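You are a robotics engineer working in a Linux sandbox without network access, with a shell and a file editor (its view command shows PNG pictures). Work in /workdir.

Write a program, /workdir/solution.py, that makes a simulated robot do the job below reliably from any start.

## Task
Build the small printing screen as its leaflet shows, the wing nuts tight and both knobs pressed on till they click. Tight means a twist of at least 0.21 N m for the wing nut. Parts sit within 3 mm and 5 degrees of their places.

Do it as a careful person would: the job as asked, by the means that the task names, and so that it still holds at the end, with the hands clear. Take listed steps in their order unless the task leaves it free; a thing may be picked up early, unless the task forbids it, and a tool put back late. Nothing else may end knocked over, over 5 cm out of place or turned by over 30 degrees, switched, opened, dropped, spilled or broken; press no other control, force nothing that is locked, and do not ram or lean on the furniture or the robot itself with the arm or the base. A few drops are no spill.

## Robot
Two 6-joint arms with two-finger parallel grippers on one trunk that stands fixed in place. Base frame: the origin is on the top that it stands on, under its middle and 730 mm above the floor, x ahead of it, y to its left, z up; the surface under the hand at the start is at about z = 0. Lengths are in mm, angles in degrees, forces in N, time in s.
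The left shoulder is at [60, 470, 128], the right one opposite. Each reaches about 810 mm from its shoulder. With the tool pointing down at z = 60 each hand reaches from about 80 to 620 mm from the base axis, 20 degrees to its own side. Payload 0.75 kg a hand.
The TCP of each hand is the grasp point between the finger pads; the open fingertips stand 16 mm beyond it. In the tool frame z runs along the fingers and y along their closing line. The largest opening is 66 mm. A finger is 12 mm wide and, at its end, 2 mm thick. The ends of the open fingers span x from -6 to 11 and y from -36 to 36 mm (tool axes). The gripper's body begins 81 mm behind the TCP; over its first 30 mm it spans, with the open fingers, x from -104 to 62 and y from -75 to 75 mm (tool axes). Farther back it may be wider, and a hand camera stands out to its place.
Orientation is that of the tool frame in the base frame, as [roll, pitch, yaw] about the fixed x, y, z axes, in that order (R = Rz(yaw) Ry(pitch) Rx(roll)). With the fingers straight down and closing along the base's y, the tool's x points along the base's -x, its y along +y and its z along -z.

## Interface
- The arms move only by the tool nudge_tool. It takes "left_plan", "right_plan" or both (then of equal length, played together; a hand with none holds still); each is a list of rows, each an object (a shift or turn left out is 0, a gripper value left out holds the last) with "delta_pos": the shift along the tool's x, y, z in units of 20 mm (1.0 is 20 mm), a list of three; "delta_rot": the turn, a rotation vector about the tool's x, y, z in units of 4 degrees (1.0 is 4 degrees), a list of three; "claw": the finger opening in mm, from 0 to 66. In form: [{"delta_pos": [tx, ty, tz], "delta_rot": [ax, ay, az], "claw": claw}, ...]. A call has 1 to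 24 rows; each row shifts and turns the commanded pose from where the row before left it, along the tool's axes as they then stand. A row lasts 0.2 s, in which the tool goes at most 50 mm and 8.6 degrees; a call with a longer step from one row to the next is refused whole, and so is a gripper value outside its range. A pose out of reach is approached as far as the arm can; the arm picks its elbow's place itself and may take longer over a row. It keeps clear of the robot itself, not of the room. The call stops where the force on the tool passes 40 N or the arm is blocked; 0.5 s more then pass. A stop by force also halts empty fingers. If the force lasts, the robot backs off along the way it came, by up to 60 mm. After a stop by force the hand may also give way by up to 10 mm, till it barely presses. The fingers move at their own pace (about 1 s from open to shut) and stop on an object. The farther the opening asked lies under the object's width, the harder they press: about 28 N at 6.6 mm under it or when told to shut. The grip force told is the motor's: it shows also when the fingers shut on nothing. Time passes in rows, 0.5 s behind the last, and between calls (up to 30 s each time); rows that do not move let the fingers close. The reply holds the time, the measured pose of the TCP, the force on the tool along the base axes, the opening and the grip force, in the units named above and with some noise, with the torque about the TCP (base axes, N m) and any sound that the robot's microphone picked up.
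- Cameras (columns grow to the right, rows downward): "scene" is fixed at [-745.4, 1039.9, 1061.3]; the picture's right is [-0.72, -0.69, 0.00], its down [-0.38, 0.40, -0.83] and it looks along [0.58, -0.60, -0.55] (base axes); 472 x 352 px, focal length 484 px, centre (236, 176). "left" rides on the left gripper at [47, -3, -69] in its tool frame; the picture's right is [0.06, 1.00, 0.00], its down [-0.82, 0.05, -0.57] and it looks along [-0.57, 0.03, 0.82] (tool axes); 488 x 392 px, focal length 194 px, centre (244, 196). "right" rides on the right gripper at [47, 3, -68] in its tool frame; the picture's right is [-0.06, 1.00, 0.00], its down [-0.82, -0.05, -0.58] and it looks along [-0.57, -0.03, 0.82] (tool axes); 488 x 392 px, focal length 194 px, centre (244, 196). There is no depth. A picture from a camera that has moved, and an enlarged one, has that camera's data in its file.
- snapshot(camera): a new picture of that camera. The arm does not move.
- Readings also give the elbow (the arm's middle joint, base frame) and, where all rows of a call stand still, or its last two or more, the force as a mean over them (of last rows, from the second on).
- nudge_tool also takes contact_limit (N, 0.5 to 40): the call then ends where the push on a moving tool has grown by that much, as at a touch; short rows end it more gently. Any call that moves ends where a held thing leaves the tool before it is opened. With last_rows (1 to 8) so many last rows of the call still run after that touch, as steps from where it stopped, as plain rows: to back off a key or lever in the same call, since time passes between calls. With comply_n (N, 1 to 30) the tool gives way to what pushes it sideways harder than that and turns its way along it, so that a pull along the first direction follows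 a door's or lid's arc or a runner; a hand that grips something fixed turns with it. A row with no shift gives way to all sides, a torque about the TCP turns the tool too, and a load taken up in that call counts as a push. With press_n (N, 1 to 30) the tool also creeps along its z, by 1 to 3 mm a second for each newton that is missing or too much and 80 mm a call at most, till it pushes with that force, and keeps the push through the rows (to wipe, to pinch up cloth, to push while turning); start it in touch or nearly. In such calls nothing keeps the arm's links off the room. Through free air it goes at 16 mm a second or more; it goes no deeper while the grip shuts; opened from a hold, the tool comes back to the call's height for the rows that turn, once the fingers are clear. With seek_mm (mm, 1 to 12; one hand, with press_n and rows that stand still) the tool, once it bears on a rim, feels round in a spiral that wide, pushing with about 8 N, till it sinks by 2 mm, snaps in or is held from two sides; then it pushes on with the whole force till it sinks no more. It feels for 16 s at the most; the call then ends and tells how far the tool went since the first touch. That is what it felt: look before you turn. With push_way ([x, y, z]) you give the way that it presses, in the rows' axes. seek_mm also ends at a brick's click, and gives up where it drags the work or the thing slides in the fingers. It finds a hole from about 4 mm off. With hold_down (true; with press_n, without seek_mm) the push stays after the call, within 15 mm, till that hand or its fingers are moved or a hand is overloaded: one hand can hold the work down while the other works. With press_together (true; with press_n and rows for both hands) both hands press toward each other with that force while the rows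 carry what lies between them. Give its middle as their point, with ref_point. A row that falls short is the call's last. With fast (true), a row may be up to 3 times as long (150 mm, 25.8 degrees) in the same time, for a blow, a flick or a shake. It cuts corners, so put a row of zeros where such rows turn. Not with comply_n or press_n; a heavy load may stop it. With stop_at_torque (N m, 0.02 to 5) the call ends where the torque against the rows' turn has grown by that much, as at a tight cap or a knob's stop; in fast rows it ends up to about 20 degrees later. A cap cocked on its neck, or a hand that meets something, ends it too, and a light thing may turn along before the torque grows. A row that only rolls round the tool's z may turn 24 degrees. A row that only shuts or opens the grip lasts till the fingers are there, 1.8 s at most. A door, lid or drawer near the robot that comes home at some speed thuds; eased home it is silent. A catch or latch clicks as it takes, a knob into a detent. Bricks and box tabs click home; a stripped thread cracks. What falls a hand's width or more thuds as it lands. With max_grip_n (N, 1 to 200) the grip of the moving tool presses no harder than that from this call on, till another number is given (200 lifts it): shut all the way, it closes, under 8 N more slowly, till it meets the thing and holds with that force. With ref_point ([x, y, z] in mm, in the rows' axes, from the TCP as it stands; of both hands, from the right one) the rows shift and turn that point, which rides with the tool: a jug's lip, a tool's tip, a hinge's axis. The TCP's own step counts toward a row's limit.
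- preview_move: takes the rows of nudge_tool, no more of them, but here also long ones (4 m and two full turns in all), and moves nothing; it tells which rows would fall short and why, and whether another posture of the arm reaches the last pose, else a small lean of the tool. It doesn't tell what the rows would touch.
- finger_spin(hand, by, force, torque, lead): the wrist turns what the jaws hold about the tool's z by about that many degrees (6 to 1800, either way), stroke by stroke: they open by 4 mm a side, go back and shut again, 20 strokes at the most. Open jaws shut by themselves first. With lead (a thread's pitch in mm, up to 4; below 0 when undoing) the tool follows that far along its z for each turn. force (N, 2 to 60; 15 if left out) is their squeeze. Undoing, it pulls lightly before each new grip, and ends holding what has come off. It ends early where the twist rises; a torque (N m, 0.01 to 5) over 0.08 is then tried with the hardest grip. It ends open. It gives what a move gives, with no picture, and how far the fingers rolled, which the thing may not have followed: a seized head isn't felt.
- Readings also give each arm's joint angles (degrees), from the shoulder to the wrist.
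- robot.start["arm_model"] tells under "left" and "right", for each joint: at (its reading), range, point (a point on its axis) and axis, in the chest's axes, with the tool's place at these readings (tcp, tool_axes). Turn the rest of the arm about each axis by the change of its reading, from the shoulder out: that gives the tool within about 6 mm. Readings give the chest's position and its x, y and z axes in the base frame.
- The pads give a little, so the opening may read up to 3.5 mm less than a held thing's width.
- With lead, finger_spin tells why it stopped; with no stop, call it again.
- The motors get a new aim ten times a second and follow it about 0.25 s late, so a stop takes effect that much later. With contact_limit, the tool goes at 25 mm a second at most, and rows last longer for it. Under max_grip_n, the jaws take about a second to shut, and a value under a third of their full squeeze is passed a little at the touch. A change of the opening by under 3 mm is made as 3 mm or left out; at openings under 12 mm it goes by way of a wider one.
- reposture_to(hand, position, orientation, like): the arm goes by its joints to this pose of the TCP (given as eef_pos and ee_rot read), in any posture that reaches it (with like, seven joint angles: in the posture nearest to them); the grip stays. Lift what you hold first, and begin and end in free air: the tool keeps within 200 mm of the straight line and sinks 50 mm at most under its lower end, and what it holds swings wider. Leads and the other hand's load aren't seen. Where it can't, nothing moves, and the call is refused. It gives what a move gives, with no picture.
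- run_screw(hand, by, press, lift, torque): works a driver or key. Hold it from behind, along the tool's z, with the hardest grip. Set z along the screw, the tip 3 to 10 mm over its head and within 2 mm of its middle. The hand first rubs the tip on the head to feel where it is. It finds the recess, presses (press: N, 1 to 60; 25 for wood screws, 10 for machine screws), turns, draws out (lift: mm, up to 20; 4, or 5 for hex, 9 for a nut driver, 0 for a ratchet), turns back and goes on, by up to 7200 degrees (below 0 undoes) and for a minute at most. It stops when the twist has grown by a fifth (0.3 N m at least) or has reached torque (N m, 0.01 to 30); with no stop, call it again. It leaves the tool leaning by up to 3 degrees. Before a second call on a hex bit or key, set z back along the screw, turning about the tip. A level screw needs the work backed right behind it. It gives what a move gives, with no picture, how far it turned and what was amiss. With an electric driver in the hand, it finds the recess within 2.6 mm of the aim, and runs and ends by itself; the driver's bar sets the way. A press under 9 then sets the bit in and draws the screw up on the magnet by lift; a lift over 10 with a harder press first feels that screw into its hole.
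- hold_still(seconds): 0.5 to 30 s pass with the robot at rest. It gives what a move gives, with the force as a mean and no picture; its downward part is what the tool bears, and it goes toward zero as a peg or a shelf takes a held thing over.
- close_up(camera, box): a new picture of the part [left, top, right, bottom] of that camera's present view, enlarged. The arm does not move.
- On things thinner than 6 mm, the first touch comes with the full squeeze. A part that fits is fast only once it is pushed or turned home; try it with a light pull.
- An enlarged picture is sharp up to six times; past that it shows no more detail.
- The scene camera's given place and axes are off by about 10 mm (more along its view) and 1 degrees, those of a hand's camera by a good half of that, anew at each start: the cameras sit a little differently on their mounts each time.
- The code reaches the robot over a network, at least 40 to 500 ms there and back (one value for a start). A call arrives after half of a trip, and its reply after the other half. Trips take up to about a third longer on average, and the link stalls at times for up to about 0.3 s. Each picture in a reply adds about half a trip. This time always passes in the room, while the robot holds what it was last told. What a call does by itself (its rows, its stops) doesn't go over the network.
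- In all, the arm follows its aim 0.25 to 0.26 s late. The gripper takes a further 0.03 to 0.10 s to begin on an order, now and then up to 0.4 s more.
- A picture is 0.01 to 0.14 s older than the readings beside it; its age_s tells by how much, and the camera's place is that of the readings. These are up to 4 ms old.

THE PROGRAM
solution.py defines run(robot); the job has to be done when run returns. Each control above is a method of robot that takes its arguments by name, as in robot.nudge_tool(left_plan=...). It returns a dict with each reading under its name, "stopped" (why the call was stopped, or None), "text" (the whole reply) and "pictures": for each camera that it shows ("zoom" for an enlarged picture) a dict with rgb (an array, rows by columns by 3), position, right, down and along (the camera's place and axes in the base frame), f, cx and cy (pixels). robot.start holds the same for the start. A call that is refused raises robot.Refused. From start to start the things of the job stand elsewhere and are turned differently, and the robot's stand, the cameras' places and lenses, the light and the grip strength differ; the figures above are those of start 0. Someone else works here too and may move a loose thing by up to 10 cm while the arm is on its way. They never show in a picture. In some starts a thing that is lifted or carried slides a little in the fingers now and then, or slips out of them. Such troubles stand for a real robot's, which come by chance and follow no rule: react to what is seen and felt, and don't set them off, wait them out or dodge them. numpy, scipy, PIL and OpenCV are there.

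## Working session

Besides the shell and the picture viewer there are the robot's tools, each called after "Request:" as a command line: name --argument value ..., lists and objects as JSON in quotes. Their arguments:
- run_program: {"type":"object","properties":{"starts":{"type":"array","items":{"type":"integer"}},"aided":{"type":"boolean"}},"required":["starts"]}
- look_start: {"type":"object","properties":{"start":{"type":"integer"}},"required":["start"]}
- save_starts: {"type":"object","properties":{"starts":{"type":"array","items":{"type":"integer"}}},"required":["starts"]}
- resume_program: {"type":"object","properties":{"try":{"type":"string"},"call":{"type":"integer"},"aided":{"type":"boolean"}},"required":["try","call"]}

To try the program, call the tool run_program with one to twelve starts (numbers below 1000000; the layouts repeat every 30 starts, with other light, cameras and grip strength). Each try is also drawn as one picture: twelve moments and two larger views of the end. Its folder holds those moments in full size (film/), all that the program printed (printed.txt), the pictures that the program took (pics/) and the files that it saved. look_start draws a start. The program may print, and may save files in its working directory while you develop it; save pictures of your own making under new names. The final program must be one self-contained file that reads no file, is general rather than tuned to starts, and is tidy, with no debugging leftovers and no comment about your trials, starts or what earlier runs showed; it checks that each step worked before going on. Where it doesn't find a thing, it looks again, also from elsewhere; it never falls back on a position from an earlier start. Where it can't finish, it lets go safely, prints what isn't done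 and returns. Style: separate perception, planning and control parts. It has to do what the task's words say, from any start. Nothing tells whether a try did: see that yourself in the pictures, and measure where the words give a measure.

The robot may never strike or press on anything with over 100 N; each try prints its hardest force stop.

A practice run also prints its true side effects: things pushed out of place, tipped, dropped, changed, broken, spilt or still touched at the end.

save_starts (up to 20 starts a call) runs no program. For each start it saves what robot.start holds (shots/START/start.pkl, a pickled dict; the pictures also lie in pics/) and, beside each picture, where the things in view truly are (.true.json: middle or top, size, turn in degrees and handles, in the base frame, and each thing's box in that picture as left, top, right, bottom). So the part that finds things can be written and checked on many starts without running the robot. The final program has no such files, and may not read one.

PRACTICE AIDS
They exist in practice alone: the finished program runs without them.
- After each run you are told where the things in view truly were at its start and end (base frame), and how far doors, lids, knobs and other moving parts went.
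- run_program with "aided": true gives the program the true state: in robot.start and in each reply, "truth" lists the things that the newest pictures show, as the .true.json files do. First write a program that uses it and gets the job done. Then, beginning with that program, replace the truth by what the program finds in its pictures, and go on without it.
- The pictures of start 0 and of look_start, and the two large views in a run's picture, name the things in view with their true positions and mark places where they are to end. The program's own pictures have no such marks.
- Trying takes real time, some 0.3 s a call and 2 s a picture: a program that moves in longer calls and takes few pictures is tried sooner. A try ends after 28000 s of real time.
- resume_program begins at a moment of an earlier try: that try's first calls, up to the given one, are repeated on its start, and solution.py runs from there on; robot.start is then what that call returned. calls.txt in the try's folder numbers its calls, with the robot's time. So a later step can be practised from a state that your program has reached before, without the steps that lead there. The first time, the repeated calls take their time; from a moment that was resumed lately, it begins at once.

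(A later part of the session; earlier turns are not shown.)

```bash
cd /workdir; python3 - <<'E'
import sys,glob
sys.path.insert(0,'dev')
from dv import *
ks=sorted(glob.glob('runs/024_start0/k_*check.jpg')); p=sorted(glob.glob('runs/024_start0/pics/*right.png'))[-1]
sheet([cv2.resize(cv2.imread(p),None,fx=1.5,fy=1.5,interpolation=cv2.INTER_CUBIC),cv2.resize(cv2.imread(ks[-1]),None,fx=1.5,fy=1.5)],2)
E
grep -A12 -B3 'lined up' runs/024*/replies.txt | tail -14 | cut -c1-170
```

```text
226 nudge r t=254.4 n=3  p=[315.1, -75.4, 40.7] F=[1.7, 3.9, -1.6] M=[-0.11, 0.0, -0.02] gap=27.0 28.0 
# lined up 0.91 [-0.1  0.3  1.1 -0.6  0.2  0.1]
227 nudge r t=255.8 n=4  p=[313.9, -76.7, 35.6] F=[0.2, 1.8, 2.8] M=[-0.16, 0.06, 0.03] gap=27.0 28.1 
# dip [-0.8 -0.8 15.5  0.6 -0.  -0. ] [-0.   1.1 -0.3 -0.1  0.2  0.1]
228 nudge r t=257.6 n=6  p=[313.3, -77.5, 25.3] F=[-3.0, -3.4, 9.9] M=[-0.12, 0.37, -0.06] gap=27.0 28.3 
# down [-1.4 -1.7  5.2  0.1  0.  -0.1] [ 0.2  1.6 -0.1 -0.3 -0.6  0.1]
229 nudge r t=259.0 n=4  p=[313.3, -77.4, 25.3] F=[-0.2, 0.5, 7.5] M=[-0.01, 0.18, -0.01] gap=27.0 28.3 
# seated [-1.4 -1.7  5.2  0.1 -0.  -0.1] [-0.  1.  0. -0.  0. -0.]
230 nudge r t=260.2 n=2 {'max_grip_n': 200.0} p=[312.9, -78.8, 23.8] F=[0.3, 0.9, 2.4] M=[-0.13, 0.12, 0.01] gap=40.9 0.0 
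232 nudge r t=262.5 n=8  p=[311.8, -79.9, 74.6] F=[0.5, 0.9, -3.5] M=[0.15, -0.1, -0.01] gap=40.9 0.1 
# check short bar 0.85 317 [-2.9 -1.3  6.4 -0.1  2.8 -0. ]
# panel 0.95 169 [-0.3 -0.6 -0.1  0.1 -0.  -0.1]
236 nudge r t=264.7 n=6  p=[311.1, -80.6, 126.7] F=[0.0, 1.2, -3.8] M=[0.16, -0.1, 0.0] gap=40.9 0.1 
238 nudge r t=267.8 n=12  p=[370.3, -389.8, 227.5] F=[5.6, 1.5, 1.4] M=[0.06, -0.17, -0.01] gap=40.9 0.0 
```

View /workdir/pics/m.png

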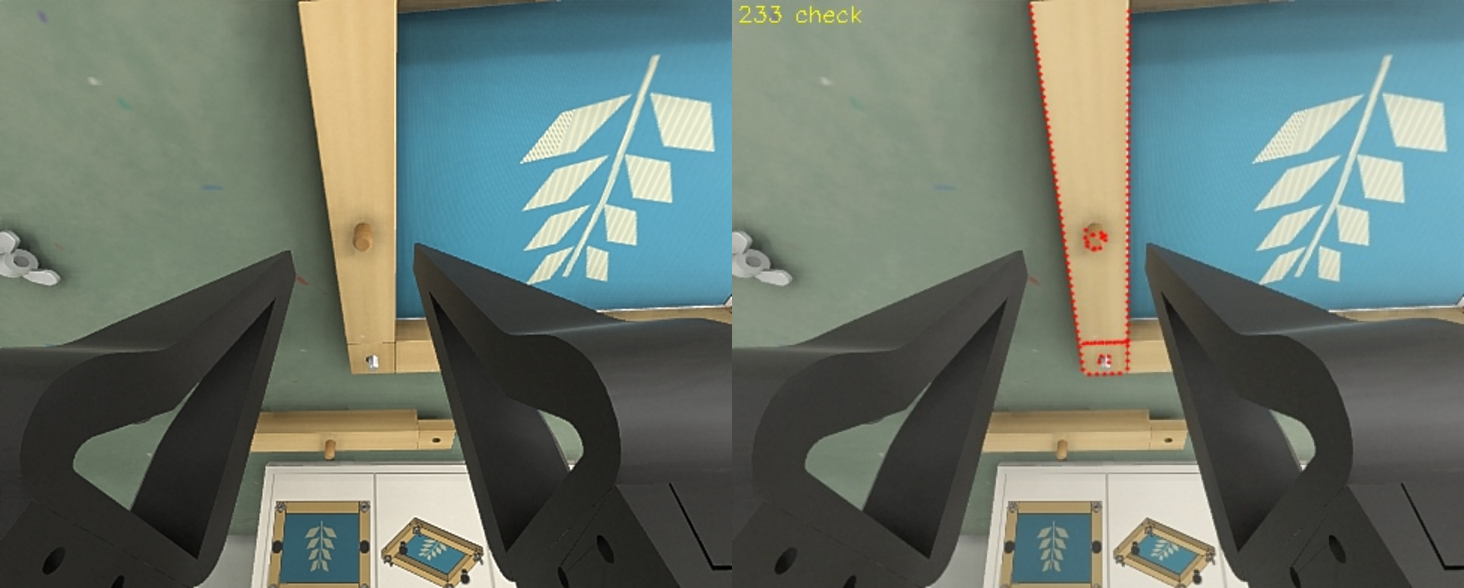

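```bash
cd /workdir && wc -l src/*.py dev/*.py
```

```text
   169 src/a_geometry.py
   181 src/b_models.py
   107 src/b_parts.py
   143 src/c_edges.py
   118 src/d_calibration.py
    49 src/e_detect.py
   130 src/e_map.py
    79 src/e_stock.py
   107 src/f_paths.py
   115 src/g_grips.py
   208 src/h_arm.py
   144 src/i_skills.py
    74 src/j_job.py
    13 dev/build.py
    43 dev/bundle.py
    22 dev/bundle2.py
    13 dev/det1.py
    17 dev/det2.py
    40 dev/dims.py
    16 dev/dims2.py
    24 dev/dims3.py
    31 dev/dv.py
    31 dev/fitall.py
    45 dev/fitarm.py
    39 dev/fitfing.py
    28 dev/layouts.py
   100 dev/lib0.py
    16 dev/mont.py
    33 dev/mos.py
    24 dev/mounts.py
    18 dev/plot.py
  1653 dev/sol.py
    20 dev/t_bar.py
    13 dev/t_fing.py
    18 dev/t_probe.py
    56 dev/t_servo.py
     3 dev/t_start.py
    36 dev/t_survey.py
    12 dev/t_views.py
    51 dev/vis0.py
    68 dev/wrap.py
  4107 total
```

```bash
cd /workdir && cat src/a_geometry.py src/b_models.py src/b_parts.py
```

```text
"""Builds the small printing screen: bars, washers, wing nuts and knobs go on the stencil panel.

Parts of this file, in order: geometry, part models, perception, planning, control, the job.
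Lengths are in mm, angles in degrees, poses are 4x4 matrices in the base frame.
"""
import copy
import itertools

import cv2
import numpy as np
from scipy.ndimage import map_coordinates
from scipy.optimize import least_squares
from scipy.spatial import ConvexHull
from scipy.spatial.transform import Rotation

# ======================================================================================
# Geometry and arm kinematics
# ======================================================================================


def rot_x(a):
    c, s = np.cos(np.radians(a)), np.sin(np.radians(a))
    return np.array([[1, 0, 0], [0, c, -s], [0, s, c]])


def rot_y(a):
    c, s = np.cos(np.radians(a)), np.sin(np.radians(a))
    return np.array([[c, 0, s], [0, 1, 0], [-s, 0, c]])


def rot_z(a):
    c, s = np.cos(np.radians(a)), np.sin(np.radians(a))
    return np.array([[c, -s, 0], [s, c, 0], [0, 0, 1]])


def rot_of(vector):
    return Rotation.from_rotvec(np.array(vector, float), degrees=True).as_matrix()


def vector_of(R):
    return Rotation.from_matrix(R).as_rotvec(degrees=True)


def pose(R=None, p=(0, 0, 0)):
    T = np.eye(4)
    if R is not None:
        T[:3, :3] = R
    T[:3, 3] = p
    return T


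def shift(x=0.0, y=0.0, z=0.0):
    return pose(None, (x, y, z))


def flat_pose(x, y, yaw, z=0.0):
    return pose(rot_z(yaw), (x, y, z))


def twist(v):
    """The pose of a rotation vector and a shift."""
    return pose(rot_of(v[:3]), v[3:6])


def inverse(T):
    return pose(T[:3, :3].T, -T[:3, :3].T @ T[:3, 3])


def apply(T, X):
    return np.asarray(X, float) @ T[:3, :3].T + T[:3, 3]


def blend(A, B, t):
    R = A[:3, :3] @ rot_of(t * vector_of(A[:3, :3].T @ B[:3, :3]))
    return pose(R, A[:3, 3] + t * (B[:3, 3] - A[:3, 3]))


def pose_error(goal, T):
    """The shift and the turn (base axes) that lead from T to the goal."""
    return np.r_[goal[:3, 3] - T[:3, 3], vector_of(goal[:3, :3] @ T[:3, :3].T)]


def heading(v):
    return float(np.degrees(np.arctan2(v[1], v[0])))


def yaw_of(T):
    return heading(T[:3, 0])


def tilt_of(T):
    return float(np.degrees(np.arccos(np.clip(T[2, 2], -1, 1))))


def wrap(a, period=360.0):
    return (a + period / 2) % period - period / 2


def norm(v):
    return float(np.linalg.norm(v))


def unit(v):
    return v / (np.linalg.norm(v, axis=-1, keepdims=True) + 1e-12)


def tool_pose(p, yaw, lean=0.0):
    """Fingers down, camera looking toward `yaw`; a positive lean lowers the camera's side."""
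    return pose(rot_z(yaw) @ rot_y(180.0 - lean), p)


SHOULDER = {"left": np.array([60.0, 470.0, 128.0]), "right": np.array([60.0, -470.0, 128.0])}
UPPER_ARM, ELBOW_OFFSET, FOREARM, HAND = 305.85, 11.227, 300.0, 199.8
JOINT_LOW = np.array([-170.0, -98.0, 24.0, -170.0, 12.0, -171.0])
JOINT_HIGH = np.array([170.0, 66.0, 170.0, 170.0, 122.0, 171.0])
JOINT_SIGN = {"left": np.array([-1, 1, 1, -1, 1, -1]), "right": np.ones(6)}


def chain(side, q):
    """The tool's pose, and a point and the axis of each joint."""
    base = rot_z(q[0])
    shoulder = SHOULDER[side]
    elbow = shoulder + base @ rot_y(q[1] + ELBOW_OFFSET)[:, 2] * UPPER_ARM
    fore = base @ rot_y(q[1] + q[2])
    wrist = elbow + fore[:, 2] * FOREARM
    bent = fore @ rot_z(q[3]) @ rot_y(q[4])
    points = np.array([shoulder, shoulder, elbow, wrist, wrist, wrist])
    axes = np.array([base[:, 2], base[:, 1], base[:, 1], fore[:, 2], bent[:, 1], bent[:, 2]])
    return pose(bent @ rot_z(q[5]), wrist + bent[:, 2] * HAND), points, axes


def forward(side, q):
    return chain(side, q)[0]


def solve_joints(side, T):
    """The elbow-up joint angles for a tool pose, or None beyond the arm's length."""
    w = T[:3, 3] - T[:3, 2] * HAND - SHOULDER[side]
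    cosine = (w @ w - UPPER_ARM ** 2 - FOREARM ** 2) / (2 * UPPER_ARM * FOREARM)
    if abs(cosine) > 1:
        return None
    bend = np.arccos(cosine)
    upper = np.arctan2(np.hypot(w[0], w[1]), w[2]) - np.arctan2(
        FOREARM * np.sin(bend), UPPER_ARM + FOREARM * cosine)
    q = [heading(w), np.degrees(upper) - ELBOW_OFFSET, np.degrees(bend) + ELBOW_OFFSET]
    M = (rot_z(q[0]) @ rot_y(q[1] + q[2])).T @ T[:3, :3]
    return np.array(q + [heading(M[:, 2]), tilt_of(M), heading((-M[2, 0], M[2, 1]))])


def within_limits(q, margin=0.0):
    return q is not None and bool(np.all(q > JOINT_LOW + margin) and np.all(q < JOINT_HIGH - margin))


def jacobian(side, q):
    """Shift (mm) and turn (degrees) of the tool for each degree of each joint."""
    T, points, axes = chain(side, q)
    return np.vstack([np.radians(np.cross(axes, T[:3, 3] - points)).T, axes.T])


def gravity_load(side, q):
    """About the torque (N m) that the arm's weight puts on each joint."""
    T, points, axes = chain(side, q)
    masses = ((0.3 * points[1] + 0.7 * points[2], 0.8, 2), ((points[2] + points[3]) / 2, 0.85, 3),
              (points[3] + 85 * T[:3, 2], 0.8, 6))
    load = np.zeros(6)
    for centre, mass, joints in masses:
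        arm = centre - points[:joints]
        load[:joints] += 9.81e-3 * mass * (arm[:, 0] * axes[:joints, 1] - arm[:, 1] * axes[:joints, 0])
    return load
# ======================================================================================
# Part models: convex pieces and drawn lines, to be matched with edges in the pictures
# ======================================================================================


class Solid:
    """A convex hull whose edges are rounded by adding a ball to it."""

    def __init__(self, points, rounding=0.0, crease=1.0, weight=1.0):
        points = np.asarray(points, float)
        hull = ConvexHull(points)
        normals = hull.equations[:, :3]
        self.planes = np.unique(np.round(hull.equations, 5), axis=0) - [0, 0, 0, rounding]
        self.edges = []
        for face, neighbours in enumerate(hull.neighbors):
            for corner, other in enumerate(neighbours):
                flatness = normals[face] @ normals[other]
                if other > face and flatness < 0.99999:
                    a, b = points[np.delete(hull.simplices[face], corner)]
                    self.edges.append((a, b, normals[face], normals[other], rounding,
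                                       weight, weight * crease * (flatness < 0.85)))

    def hides(self, eye, X, margin):
        """Which of the points lie behind or in this solid, grown by the margin."""
        at_eye = self.planes[:, :3] @ eye + self.planes[:, 3] - margin
        rate = (X - eye) @ self.planes[:, :3].T
        t = -at_eye / np.where(np.abs(rate) < 1e-9, 1e-9, rate)
        enter = np.where(rate < 0, t, 0).max(1)
        return enter < np.where(rate >= 0, t, 1).min(1)

    def faces_touched(self, X):
        depth = X @ self.planes[:, :3].T + self.planes[:, 3]
        return (depth.max(1) < 0.05) * (depth > -1.2).sum(1)


class Line:
    """An outline on a face, such as a hole or a print."""

    planes = None

    def __init__(self, points, normal=(0, 0, 1), weight=1.0, closed=True):
        normal = unit(np.array(normal, float))
        ends = np.roll(points, -1, 0) if closed else points[1:]
        self.edges = [(a, b, normal, normal, 0.0, weight, weight) for a, b in zip(points, ends)]


class Model:
    def __init__(self, pieces):
        self.pieces = pieces
        self.solids = [(k, piece) for k, piece in enumerate(pieces) if piece.planes is not None]
        rows = []
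        for k, piece in enumerate(pieces):
            for a, b, *rest in piece.edges:
                cuts = np.linspace(a, b, int(norm(b - a) / 6) + 2)
                rows += [(p, q, *rest, k) for p, q in zip(cuts, cuts[1:])]
        (self.a, self.b, self.n1, self.n2, self.rounding, self.outline_weight, self.crease_weight,
         self.owner) = (np.array(column) for column in zip(*rows))

    def hides(self, eye, X, margin):
        hidden = np.zeros(len(X), bool)
        for _, solid in self.solids:
            hidden |= solid.hides(eye, X, margin)
        return hidden

    def edges_seen_from(self, eye):
        """Ends, weights and pieces of the outlines and creases that face the eye."""
        ray = eye - (self.a + self.b) / 2
        front1 = (self.n1 * ray).sum(1) + self.rounding > 0
        front2 = (self.n2 * ray).sum(1) + self.rounding > 0
        outline = front1 != front2
        slant = np.minimum((self.n1 * unit(ray)).sum(1), (self.n2 * unit(ray)).sum(1))
        weight = np.where(outline, self.outline_weight, self.crease_weight * (slant > 0.12))
        out = unit(self.n1 + self.n2)
        across = unit(np.cross(self.b - self.a, ray))
        across *= np.sign((across * out).sum(1, keepdims=True))
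        bulge = np.where(outline[:, None], across, out) * self.rounding[:, None]
        keep = weight > 0
        return (self.a + bulge)[keep], (self.b + bulge)[keep], weight[keep], self.owner[keep]

    def self_hidden(self, eye, X, owner):
        hidden = np.zeros(len(X), bool)
        for k, solid in self.solids:
            other = owner != k
            drawn = np.array([piece.planes is None for piece in self.pieces])[owner]
            hidden |= other & solid.hides(eye, X, -0.1)
            hidden |= other & ~drawn & (solid.faces_touched(X) == 1)
        return hidden


def circle(radius, z, x=0.0, y=0.0, sides=32):
    a = np.radians(np.arange(sides) * 360 / sides)
    return np.c_[x + radius * np.cos(a), y + radius * np.sin(a), np.full(sides, z)]


def turned(profile, x=0.0, y=0.0, sides=32, **style):
    """A body of revolution from (radius, height) pairs."""
    return Solid(np.vstack([circle(r, z, x, y, sides) for r, z in profile]), **style)


def box(half_x, half_y, low, high, rounding=0.0, x=0.0, y=0.0, **style):
    r = rounding
    corners = itertools.product((x + r - half_x, x + half_x - r), (y + r - half_y, y + half_y - r),
                                (low + r, high - r))
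    return Solid(list(corners), rounding, **style)


def flat(points, z):
    return np.c_[np.array(points, float), np.full(len(points), z)]


def rectangle(half_x, half_y):
    return np.array([(half_x, half_y), (-half_x, half_y), (-half_x, -half_y), (half_x, -half_y)], float)


STUDS = rectangle(116, 86)
PANEL_TOP, PRINT_TOP, STUD_TOP = 2.0, 1.2, 30.2
BAR_HEIGHT, PEG_HEIGHT, WASHER_HEIGHT = 20.0, 12.0, 2.5
LEAVES = [[(3.3, -42.2), (30.3, -37.1), (43.5, -17.7), (19.2, -21.5)],
          [(3.3, -19.2), (25.8, -14.3), (36.9, 5.1), (16.2, 1.2)],
          [(3.4, 3.5), (21.2, 8.4), (30.3, 27.9), (13.3, 24.2)],
          [(3.3, 26.2), (16.5, 31.2), (23.6, 50.7), (10.5, 47.0)]]


def stud_model(x=0.0, y=0.0):
    return turned([(3, PANEL_TOP), (3, STUD_TOP - 1.7), (2, STUD_TOP)], x, y, 24, crease=0.3)


def panel_model():
    leaves = [Line(flat(np.array(leaf) * (mirror, 1), PRINT_TOP)) for leaf in LEAVES for mirror in (1, -1)]
    outlines = [Line(flat(rectangle(130, 100), PANEL_TOP), weight=0.4), Line(flat(rectangle(102, 72), PANEL_TOP - 0.1))]
    return Model(outlines + leaves + [stud_model(x, y) for x, y in STUDS])


def bar_model(half, low, peg):
    """A bar whose lapped ends keep the ten millimetres above `low`."""
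    pieces = [box(half - 28.9, 14, 0, BAR_HEIGHT, 0.5, crease=0.4)]
    for way in (1, -1):
        pieces += [box(14.45, 14, low, low + 10, 0.5, way * (half - 14.45), crease=0.4),
                   Line(circle(3.8, low + 10, way * (half - 14)), weight=3),
                   Line(circle(3.8, low, way * (half - 14)), (0, 0, -1), 3)]
    if peg:
        top = BAR_HEIGHT + PEG_HEIGHT
        pieces.append(turned([(4, BAR_HEIGHT), (4, top - 1), (3, top)], sides=24, crease=0.3))
    return Model(pieces)


def washer_model(radius=11.0, hole=3.35, height=WASHER_HEIGHT):
    return Model([turned([(radius, 0), (radius, height)], sides=48), Line(circle(hole, height))])


NUT_WING = [(5.1, 1.3), (10.8, 3), (16.5, 11.3), (16.3, 15), (15.4, 17.1), (13.7, 18), (10.5, 17.9), (9.3, 17.2), (5, 7.5)]


def nut_model(wing=NUT_WING, radius=7.0, boss=8.0, hole=3.1, half=1.3):
    wings = [Solid([(mirror * x, y, z) for x, z in wing for y in (-half, half)], crease=0.2) for mirror in (1, -1)]
    return Model([turned([(radius, 0), (radius, boss)], crease=0.5), Line(circle(hole, 0), (0, 0, -1), 0.5),
                  Line(circle(hole, boss), weight=0.5)] + wings)


def knob_model(neck=8.9, low=16.2, head=14.0, rounding=3.3, top=30.0):
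    return Model([turned([(neck, 0), (neck, low + 1)], crease=0),
                  turned([(head - rounding, low + rounding), (head - rounding, top - rounding)],
                         rounding=rounding, crease=0)])


FINGERTIP, PAD_MIDDLE = 15.5, 3.5
FINGER_OUTLINE = np.array([(12.95, 12.7, -8), (8.43, 1.56, 16.05), (8.61, -0.06, 15.46),
                           (-1.23, -0.15, 15.25), (-9.65, 2.23, -8)])
FINGER = Model([Solid([(8.5, 1.6, 16), (8.6, 0, 15.5), (-1.2, -0.1, 15.3), (-1.2, 1.6, 16),
                       (22.5, 36, -58), (22.5, 7, -58), (-28, 7.3, -58), (-28, 36, -58)]),
                Solid([(x, y, z) for x, z in ((20, -33), (29, -46), (33, -60), (33, -75), (-28, -75), (-28, -58))
                       for y in (7, 36)])])


def finger_outlines(gap):
    return Model([Line((FINGER_OUTLINE + (0, gap / 2, 0)) * (1, side, 1), (1, 0, -1), closed=False)
                  for side in (1, -1)])


def finger_blockers(tool, gap):
    return [(FINGER, tool @ np.diag([1.0, side, 1, 1]) @ shift(y=gap / 2), 0.7) for side in (1, -1)]
# ======================================================================================
# The kinds of parts, their places on the panel, and what is known about the table
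# ======================================================================================


class Kind:
    """A kind of part: its model, size and seats on the panel, and how it can rest on a level floor."""

    def __init__(self, name, model, size, seats, stances=()):
        self.name, self.model, self.seats = name, model, seats
        self.size = np.array(size, float)
        self.middle = np.array([0, 0, size[2] / 2])
        self.corners = np.array(list(itertools.product((-0.5, 0.5), (-0.5, 0.5), (0, 1)))) * self.size
        self.stances = [np.eye(4)] + [pose(R, (0, 0, abs(R[2]) @ self.size / 2) - R @ self.middle) for R in stances]


FRAME_TOP = PANEL_TOP + BAR_HEIGHT
LONG_BAR = Kind("long bar", bar_model(130, 0, False), (260, 28, 20), [shift(0, y, PANEL_TOP) for y in (86, -86)],
                [rot_x(90), rot_x(-90), rot_x(180)])
SHORT_BAR = Kind("short bar", bar_model(100, 10, True), (200, 28, 32),
                 [flat_pose(x, 0, 90, PANEL_TOP) for x in (116, -116)], [rot_x(90), rot_x(-90)])
WASHER = Kind("washer", washer_model(), (22, 22, WASHER_HEIGHT), [shift(x, y, FRAME_TOP) for x, y in STUDS])
NUT = Kind("wing nut", nut_model(), (33, 14, 18), [shift(x, y, FRAME_TOP + WASHER_HEIGHT) for x, y in STUDS],
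           [rot_x(90), rot_x(180)])
KNOB = Kind("knob", knob_model(), (28, 28, 30), [shift(x, 0, FRAME_TOP) for x in (116, -116)],
            [rot_x(90), rot_x(180)])
BARS, SMALL_PARTS = (LONG_BAR, SHORT_BAR), (WASHER, NUT, KNOB)
LEAFLET_ORDER = BARS + SMALL_PARTS
REST_TOP, RAIL_TOP = 6.0, 17.0


class Part:
    """One part: loose, or on a seat of the panel."""

    def __init__(self, kind, T, seen=True):
        self.kind, self.pose, self.seen_closely = kind, T, seen
        self.seat = None

    @property
    def middle(self):
        return apply(self.pose, self.kind.middle)

    @property
    def upright(self):
        return tilt_of(self.pose) < 20

    def block(self, T=None):
        """An upright box round the part: the pose of its foot, half length, half width and top."""
        T = self.pose if T is None else T
        foot = flat_pose(*apply(T, self.kind.middle)[:2], yaw_of(T) if abs(T[2, 0]) < 0.9 else 0)
        corners = apply(inverse(foot) @ T, self.kind.corners)
        return (foot, *np.abs(corners[:, :2]).max(0), corners[:, 2].max())


def gap_to_blocks(X, blocks):
    """How far the points stay beside or above the boxes."""
    gap = 1e3
    for foot, half_x, half_y, top in blocks:
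        Y = apply(inverse(foot), X)
        beside = np.abs(Y[:, :2]) - (half_x, half_y)
        beside = np.linalg.norm(np.maximum(beside, 0), axis=1) + np.minimum(beside.max(1), 0)
        gap = min(gap, np.maximum(beside, Y[:, 2] - top).min())
    return gap


class Scene:
    """The panel, the parts, the washers' rest, and the distance of each cell from all else."""

    def __init__(self):
        self.panel, self.rest, self.elbow_room = None, None, None
        self.parts = []

    def move_panel(self, T):
        for part in self.parts:
            if part.seat is not None:
                part.pose = T @ inverse(self.panel) @ part.pose
        self.panel = T

    def seat_pose(self, kind, seat):
        return self.panel @ kind.seats[seat]

    def loose(self, kind=None):
        return [part for part in self.parts if part.seat is None and kind in (None, part.kind)]

    def mounted(self, kind=None):
        return [part for part in self.parts if part.seat is not None and kind in (None, part.kind)]

    def open_seats(self, kind):
        taken = [part.seat for part in self.mounted(kind)]
        return [seat for seat in range(len(kind.seats)) if seat not in taken]

    def blocks(self, without=()):
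        studs = [(self.panel @ shift(x, y), 3, 3, STUD_TOP) for x, y in STUDS]
        return studs + [part.block() for part in self.parts if part not in without]

    def blockers(self, without=()):
        return [(part.kind.model, part.pose, 0.5) for part in self.parts if part not in without and part.seen_closely]

    def floor_under(self, p, without=()):
        """The height of whatever lies under a point."""
        floors = [(self.panel, 130, 100, PANEL_TOP)]
        floors += [part.block()[:3] + (part.pose[2, 3] + BAR_HEIGHT,) for part in self.parts
                   if part.kind in BARS and part not in without]
        if self.rest is not None:
            floors.append((self.rest, 75, 55, RAIL_TOP))
        point = np.array([[p[0], p[1], -1e3]])
        return max([0.0] + [floor[3] for floor in floors if gap_to_blocks(point, [floor]) <= 0])
```

```bash
cd /workdir && cat src/c_edges.py src/d_calibration.py src/e_detect.py
```

```text
# ======================================================================================
# Perception: pictures, and fitting a model's pose to their edges
# ======================================================================================


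class Picture:
    """A picture, its camera's pose, and the posed models that may hide things in it."""

    def __init__(self, data, camera, blockers=()):
        self.rgb = np.ascontiguousarray(data["rgb"][..., :3])
        self.f, self.centre = data["f"], np.array([data["cx"], data["cy"]], float)
        self.size = np.array(self.rgb.shape[1::-1])
        self.camera, self.blockers = camera, list(blockers)
        self.smooth = cv2.GaussianBlur(np.sqrt(self.rgb.astype(np.float32) + 8) * 16, (0, 0), 0.8)
        steps = np.linalg.norm(self.smooth[2:] - self.smooth[:-2], axis=2)
        self.faint = 3.0 + 1.5 * float(np.percentile(steps, 40))

    def relative_to(self, frame):
        """The same picture with all poses given in another frame."""
        other, back = copy.copy(self), inverse(frame)
        other.camera = back @ self.camera
        other.blockers = [(model, back @ T, margin) for model, T, margin in self.blockers]
        return other

    def project(self, X):
        Y = apply(inverse(self.camera), X)
        return self.centre + self.f * Y[..., :2] / np.maximum(Y[..., 2:], 1e-3)

    def inside(self, uv, border=3.0):
        return np.all((uv > border) & (uv < self.size - border), axis=-1)

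    def on_plane(self, uv, z):
        """Where the rays through these pixels meet the height z."""
        uv = np.asarray(uv, float)
        rays = np.concatenate([(uv - self.centre) / self.f, np.ones_like(uv[..., :1])], -1) @ self.camera[:3, :3].T
        return self.camera[:3, 3] + rays * (z - self.camera[2, 3]) / np.minimum(rays[..., 2:], -1e-3)

    def hidden(self, X, extra=()):
        hidden = np.zeros(len(X), bool)
        for model, T, margin in self.blockers + list(extra):
            back = inverse(T)
            hidden |= model.hides(apply(back, self.camera[:3, 3]), apply(back, X), margin)
        return hidden

    def shows(self, X, border=3.0):
        return self.inside(self.project(X), border) & ~self.hidden(X)

    def colours(self, uv):
        grid = (uv - 0.5).astype(np.float32)
        return cv2.remap(self.smooth, grid[..., 0], grid[..., 1], cv2.INTER_LINEAR, borderMode=cv2.BORDER_REPLICATE)


def edge_samples(picture, model, T, blockers, limit=350):
    """Evenly spaced points (model frame) on the edges that the picture should show."""
    eye = apply(inverse(T), picture.camera[:3, 3])
    a, b, weight, owner = model.edges_seen_from(eye)
    ua, ub = picture.project(apply(T, a)), picture.project(apply(T, b))
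    length = np.linalg.norm(ub - ua, axis=1) * (picture.inside(ua) | picture.inside(ub))
    ends = np.cumsum(np.minimum(length, 200))
    if not len(ends) or ends[-1] < 10:
        return np.zeros((0, 3)), np.zeros((0, 3)), np.zeros(0)
    step = max(2.0, ends[-1] / limit)
    places = np.arange(step / 2, ends[-1], step)
    k = np.searchsorted(ends, places)
    X = b[k] + (a - b)[k] * ((ends[k] - places) / np.minimum(length[k], 200))[:, None]
    world = apply(T, X)
    keep = picture.inside(picture.project(world), 4) & ~model.self_hidden(eye, X, owner[k])
    keep &= ~picture.hidden(world, blockers)
    return X[keep], unit(b - a)[k][keep], weight[k][keep]


def match_edges(picture, world, along, reach):
    """For each point: the nearest strong edge across its line, the line's normal, the edge's clarity."""
    uv = picture.project(world)
    tangent = unit(picture.project(world + 0.05 * along) - uv)
    normal = np.c_[tangent[:, 1], -tangent[:, 0]]
    offsets = np.arange(-np.ceil(reach) - 2, np.ceil(reach) + 2.1, 0.5)
    line = uv[:, None] + normal[:, None] * offsets[None, :, None]
    profile = sum(picture.colours(line + tangent[:, None] * s) for s in (-1.5, 0, 1.5)) / 3
    slope = np.linalg.norm(profile[:, 4:] - profile[:, :-4], axis=2)
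    left, middle, right = slope[:, :-2], slope[:, 1:-1], slope[:, 2:]
    offsets = offsets[3:-3]
    merit = np.sqrt(middle) * np.exp(-0.7 * (offsets / reach) ** 2) * ((middle >= left) & (middle > right))
    rows, k = np.arange(len(uv)), merit.argmax(1)
    a, b, c = left[rows, k], middle[rows, k], right[rows, k]
    offset = offsets[k] + 0.25 * np.clip((c - a) / np.maximum(2 * b - a - c, 1e-6), -1, 1)
    clarity = np.clip(b / picture.faint - 1, 0, 1) * (merit[rows, k] > 0)
    return uv + normal * offset[:, None], normal, clarity


class Fit:
    """A fitted pose, the share of its edges that were found, and how well the edges fix it."""

    def __init__(self, T, quality=0.0, count=0, information=None):
        self.pose, self.quality, self.count, self.information = T, quality, count, information


def fit_model(pictures, model, start, spread, search, prior=None, blockers=()):
    """Moves the model from `start` till its edges lie on those of the pictures.

    The spread says how far the pose may lie from the prior: turns about and shifts along the
    base axes at the model's origin. The search lists how far (mm) to look for edges in each round.
    """
    prior = start if prior is None else prior
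    stiffness = 1 / np.array(spread, float) ** 2
    fit = Fit(start)
    for distance in search:
        T, matches = fit.pose, []
        for picture in pictures:
            X, along, weight = edge_samples(picture, model, T, blockers)
            if len(X) > 5:
                depth = np.median(apply(inverse(picture.camera) @ T, X)[:, 2])
                scale = picture.f / depth
                reach = float(np.clip(distance * scale, 2.0, 60.0))
                found = match_edges(picture, apply(T, X), along @ T[:3, :3].T, reach)
                matches.append((picture, X, weight, reach, 0.25 + 0.08 * scale, *found))
        if not matches:
            return Fit(T)
        for _ in range(3):
            H, g, found, total = np.zeros((6, 6)), np.zeros(6), 0.0, 0.0
            for picture, X, weight, reach, noise, edge, normal, clarity in matches:
                world = apply(T, X)
                Y = apply(inverse(picture.camera), world)
                miss = ((edge - picture.project(world)) * normal).sum(1)
                pull = np.c_[normal, -(normal * Y[:, :2]).sum(1) / Y[:, 2]] * (picture.f / Y[:, 2:])
                pull = pull @ picture.camera[:3, :3].T
                J = np.c_[np.radians(np.cross(world - T[:3, 3], pull)), pull]
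                w = weight * clarity / (1 + (miss / max(reach / 3, noise)) ** 2) ** 2
                w *= min(1.0, 40 / weight.sum()) / max(noise, reach / 10) ** 2
                H += J.T @ (J * w[:, None])
                g += J.T @ (w * miss)
                found += (weight * clarity * np.exp(-(miss / (2.5 * noise)) ** 2)).sum()
                total += weight.sum()
            back = pose_error(prior, T)[[3, 4, 5, 0, 1, 2]]
            step = np.linalg.solve(H + np.diag(stiffness), g + stiffness * back)
            T = pose(rot_of(step[:3]) @ T[:3, :3], T[:3, 3] + step[3:])
        fit = Fit(T, found / total, sum(len(match[1]) for match in matches), H)
    return fit


def camera_pose(data):
    U, _, V = np.linalg.svd(np.c_[data["right"], data["down"], data["along"]])
    return pose(U @ V, data["position"])
# ======================================================================================
# Perception: where the hands and their cameras truly are
# ======================================================================================


def skew(v):
    return np.array([[0, -v[2], v[1]], [v[2], 0, -v[0]], [-v[1], v[0], 0]])


def carried(lever):
    """Turns a (turn, shift) at one point into that at a point `lever` away from it."""
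    return np.block([[np.eye(3), np.zeros((3, 3))], [-np.radians(skew(lever)), np.eye(3)]])


class Calibration:
    """One arm's errors: joint offsets, sag under load, a tilted base and a shifted camera."""

    SPREAD = np.r_[[2.5] * 6, 0.01, 0.06, 0.1, 0.3, 0.25, 0.01, 0.4, 0.4, 0.01, 0.7, 0.7, 0.7,
                   0.3, 0.3, 0.3, 0.3, 0.3, 0.3]

    def __init__(self, side, read_tool, given_camera):
        self.side = side
        self.given_mount = inverse(read_tool) @ given_camera
        self.seen_mount = self.given_mount
        self.errors = np.zeros(len(self.SPREAD))

    def base(self):
        centre = shift(*SHOULDER[self.side])
        return centre @ twist(self.errors[12:18]) @ inverse(centre)

    def mount(self):
        return twist(self.errors[18:]) @ self.seen_mount

    def joint_error(self, q):
        return self.errors[:6] + self.errors[6:12] * gravity_load(self.side, q)

    def tool(self, q):
        """The true tool pose at these joint readings."""
        return self.base() @ forward(self.side, q + self.joint_error(q))

    def joints(self, tool):
        """The joint readings at which the tool truly has this pose, or None."""
        q = solve_joints(self.side, inverse(self.base()) @ tool)
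        return None if q is None else q - self.joint_error(q - self.errors[:6])

    def joints_of_picture(self, data):
        return solve_joints(self.side, camera_pose(data) @ inverse(self.given_mount))

    def sensitivity(self, q):
        """The tool's (turn, shift) for a unit of each error."""
        tool = self.tool(q)
        J = jacobian(self.side, q + self.joint_error(q))[[3, 4, 5, 0, 1, 2]]
        return np.hstack([J, J * gravity_load(self.side, q), carried(tool[:3, 3] - SHOULDER[self.side]),
                          np.kron(np.eye(2), tool[:3, :3])])

    def fit_mount(self, data, gap):
        """Finds the camera's place from the fingertips in its picture; tells how well they matched."""
        picture, model = Picture(data, self.given_mount), finger_outlines(gap)
        X, along, _ = edge_samples(picture, model, np.eye(4), (), limit=80)
        out = unit(np.cross(X - self.given_mount[:3, 3], along)) * np.sign(X[:, 1:2])
        shifts = np.array(list(itertools.product(range(-20, 21, 2), range(-20, 21, 2), range(-15, 16, 3))), float)
        beside, within = (picture.colours(picture.project(X + way * 1.5 * out + shifts[:, None])).sum(2) for way in (1, -1))
        contrast = np.clip(np.log(beside / within), -0.15, 0.15).mean(1)
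        fits = [fit_model([picture], model, shift(*shifts[k]), (0.5, 0.5, 0.5, 8, 8, 8), (2, 1.5, 1, 0.5, 0.3), np.eye(4))
                for k in np.argsort(-contrast)[:4]]
        best = max(fits, key=lambda fit: fit.quality)
        if best.quality > 0.75:
            self.seen_mount = inverse(best.pose) @ self.given_mount
        return best.quality


class Sighting:
    """The panel as one camera saw it at known joint readings."""

    def __init__(self, calibration, q, camera, fit):
        self.calibration, self.q = calibration, q
        self.in_camera = inverse(camera) @ fit.pose
        move = carried(calibration.tool(q)[:3, 3] - fit.pose[:3, 3])
        scatter = move @ np.linalg.inv(fit.information + 1e-4 * np.eye(6)) @ move.T
        scatter += np.diag([0.15, 0.15, 0.15, 0.35, 0.35, 0.35]) ** 2
        self.whiten = np.linalg.inv(np.linalg.cholesky(scatter))

    def panel(self):
        return self.calibration.tool(self.q) @ self.calibration.mount() @ self.in_camera


def calibrate(calibrations, sightings):
    """Fits the arms' errors so that all sightings show one panel flat on the table.

    Returns the panel's pose and how far (in standard deviations) each sighting disagrees.
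    """
    size = len(Calibration.SPREAD)
    first = sightings[-1].panel()
    place = np.array([first[0, 3], first[1, 3], yaw_of(first)])
    stiffness = np.r_[np.tile(Calibration.SPREAD ** -2, len(calibrations)), np.zeros(3)]
    for turn in range(10):
        panel = flat_pose(*place)
        H = np.diag(stiffness)
        g = -stiffness * np.concatenate([c.errors for c in calibrations] + [place])
        misses = []
        for sighting in sightings:
            calibration, seen = sighting.calibration, sighting.panel()
            move = carried(calibration.tool(sighting.q)[:3, 3] - seen[:3, 3])
            miss = sighting.whiten @ move @ pose_error(panel, seen)[[3, 4, 5, 0, 1, 2]]
            J = np.zeros((6, len(g)))
            k = calibrations.index(calibration) * size
            J[:, k:k + size] = calibration.sensitivity(sighting.q)
            J[:, -3:] = -move[:, [3, 4, 2]]
            J = sighting.whiten @ J
            misses.append(norm(miss) / np.sqrt(6))
            weight = 1 / (1 + (misses[-1] / (2.5 if turn > 2 else 30)) ** 2)
            H += weight * J.T @ J
            g += weight * J.T @ miss
        step = np.linalg.solve(H, g)
        for k, calibration in enumerate(calibrations):
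            calibration.errors = calibration.errors + step[k * size:(k + 1) * size]
        place = place + step[-3:]
    return flat_pose(*place), np.array(misses)
# ======================================================================================
# Perception: finding the parts
# ======================================================================================

PANEL = panel_model()
STENCIL = Model([Line(flat(rectangle(102, 72), PANEL_TOP))])


def mask_picture(picture, mask):
    """A picture that shows only this mask."""
    data = {"rgb": np.dstack([mask.astype(np.uint8) * 200] * 3), "f": picture.f,
            "cx": picture.centre[0], "cy": picture.centre[1]}
    return Picture(data, picture.camera, picture.blockers)


def stencil_mask(picture):
    """The largest blue patch, with its holes filled."""
    r, g, b = np.moveaxis(cv2.GaussianBlur(picture.rgb, (0, 0), 1).astype(float), 2, 0)
    blue = ((b - r) / (b + r + 10) > 0.23) & (b > 0.95 * g) & (b > 50)
    outlines, _ = cv2.findContours(blue.astype(np.uint8), cv2.RETR_EXTERNAL, cv2.CHAIN_APPROX_NONE)
    mask = np.zeros(blue.shape, np.uint8)
    if outlines:
        cv2.drawContours(mask, [max(outlines, key=cv2.contourArea)], -1, 1, -1)
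    return mask


def pixels_of(mask):
    return np.argwhere(mask)[:, ::-1] + 0.5


def footprint(picture, mask, z):
    """Middle, length, width and heading of the smallest rectangle round a mask laid at height z."""
    X = picture.on_plane(pixels_of(mask), z)[:, :2].astype(np.float32)
    middle, (a, b), angle = cv2.minAreaRect(X)
    return np.array(middle), max(a, b), min(a, b), angle + 90 * (b > a)


def find_panel(picture, spread, guess=None):
    """The panel's pose from its blue stencil and the print on it, or None."""
    mask = stencil_mask(picture)
    if mask.sum() < 400:
        return None
    middle, _, _, angle = footprint(picture, mask, PANEL_TOP)
    starts = [flat_pose(*middle, angle), flat_pose(*middle, angle + 90)] + ([] if guess is None else [guess])
    rough = [fit_model([mask_picture(picture, mask)], STENCIL, T, spread, (40, 25, 12, 6, 3)) for T in starts]
    rough = max(rough, key=lambda fit: fit.quality * fit.count).pose
    fits = [fit_model([picture], PANEL, rough @ pose(rot_z(turn)), spread, (3, 2, 1, 1)) for turn in (0, 180)]
    best = max(fits, key=lambda fit: fit.quality)
    return best if best.quality > 0.6 and best.count > 100 else None
```

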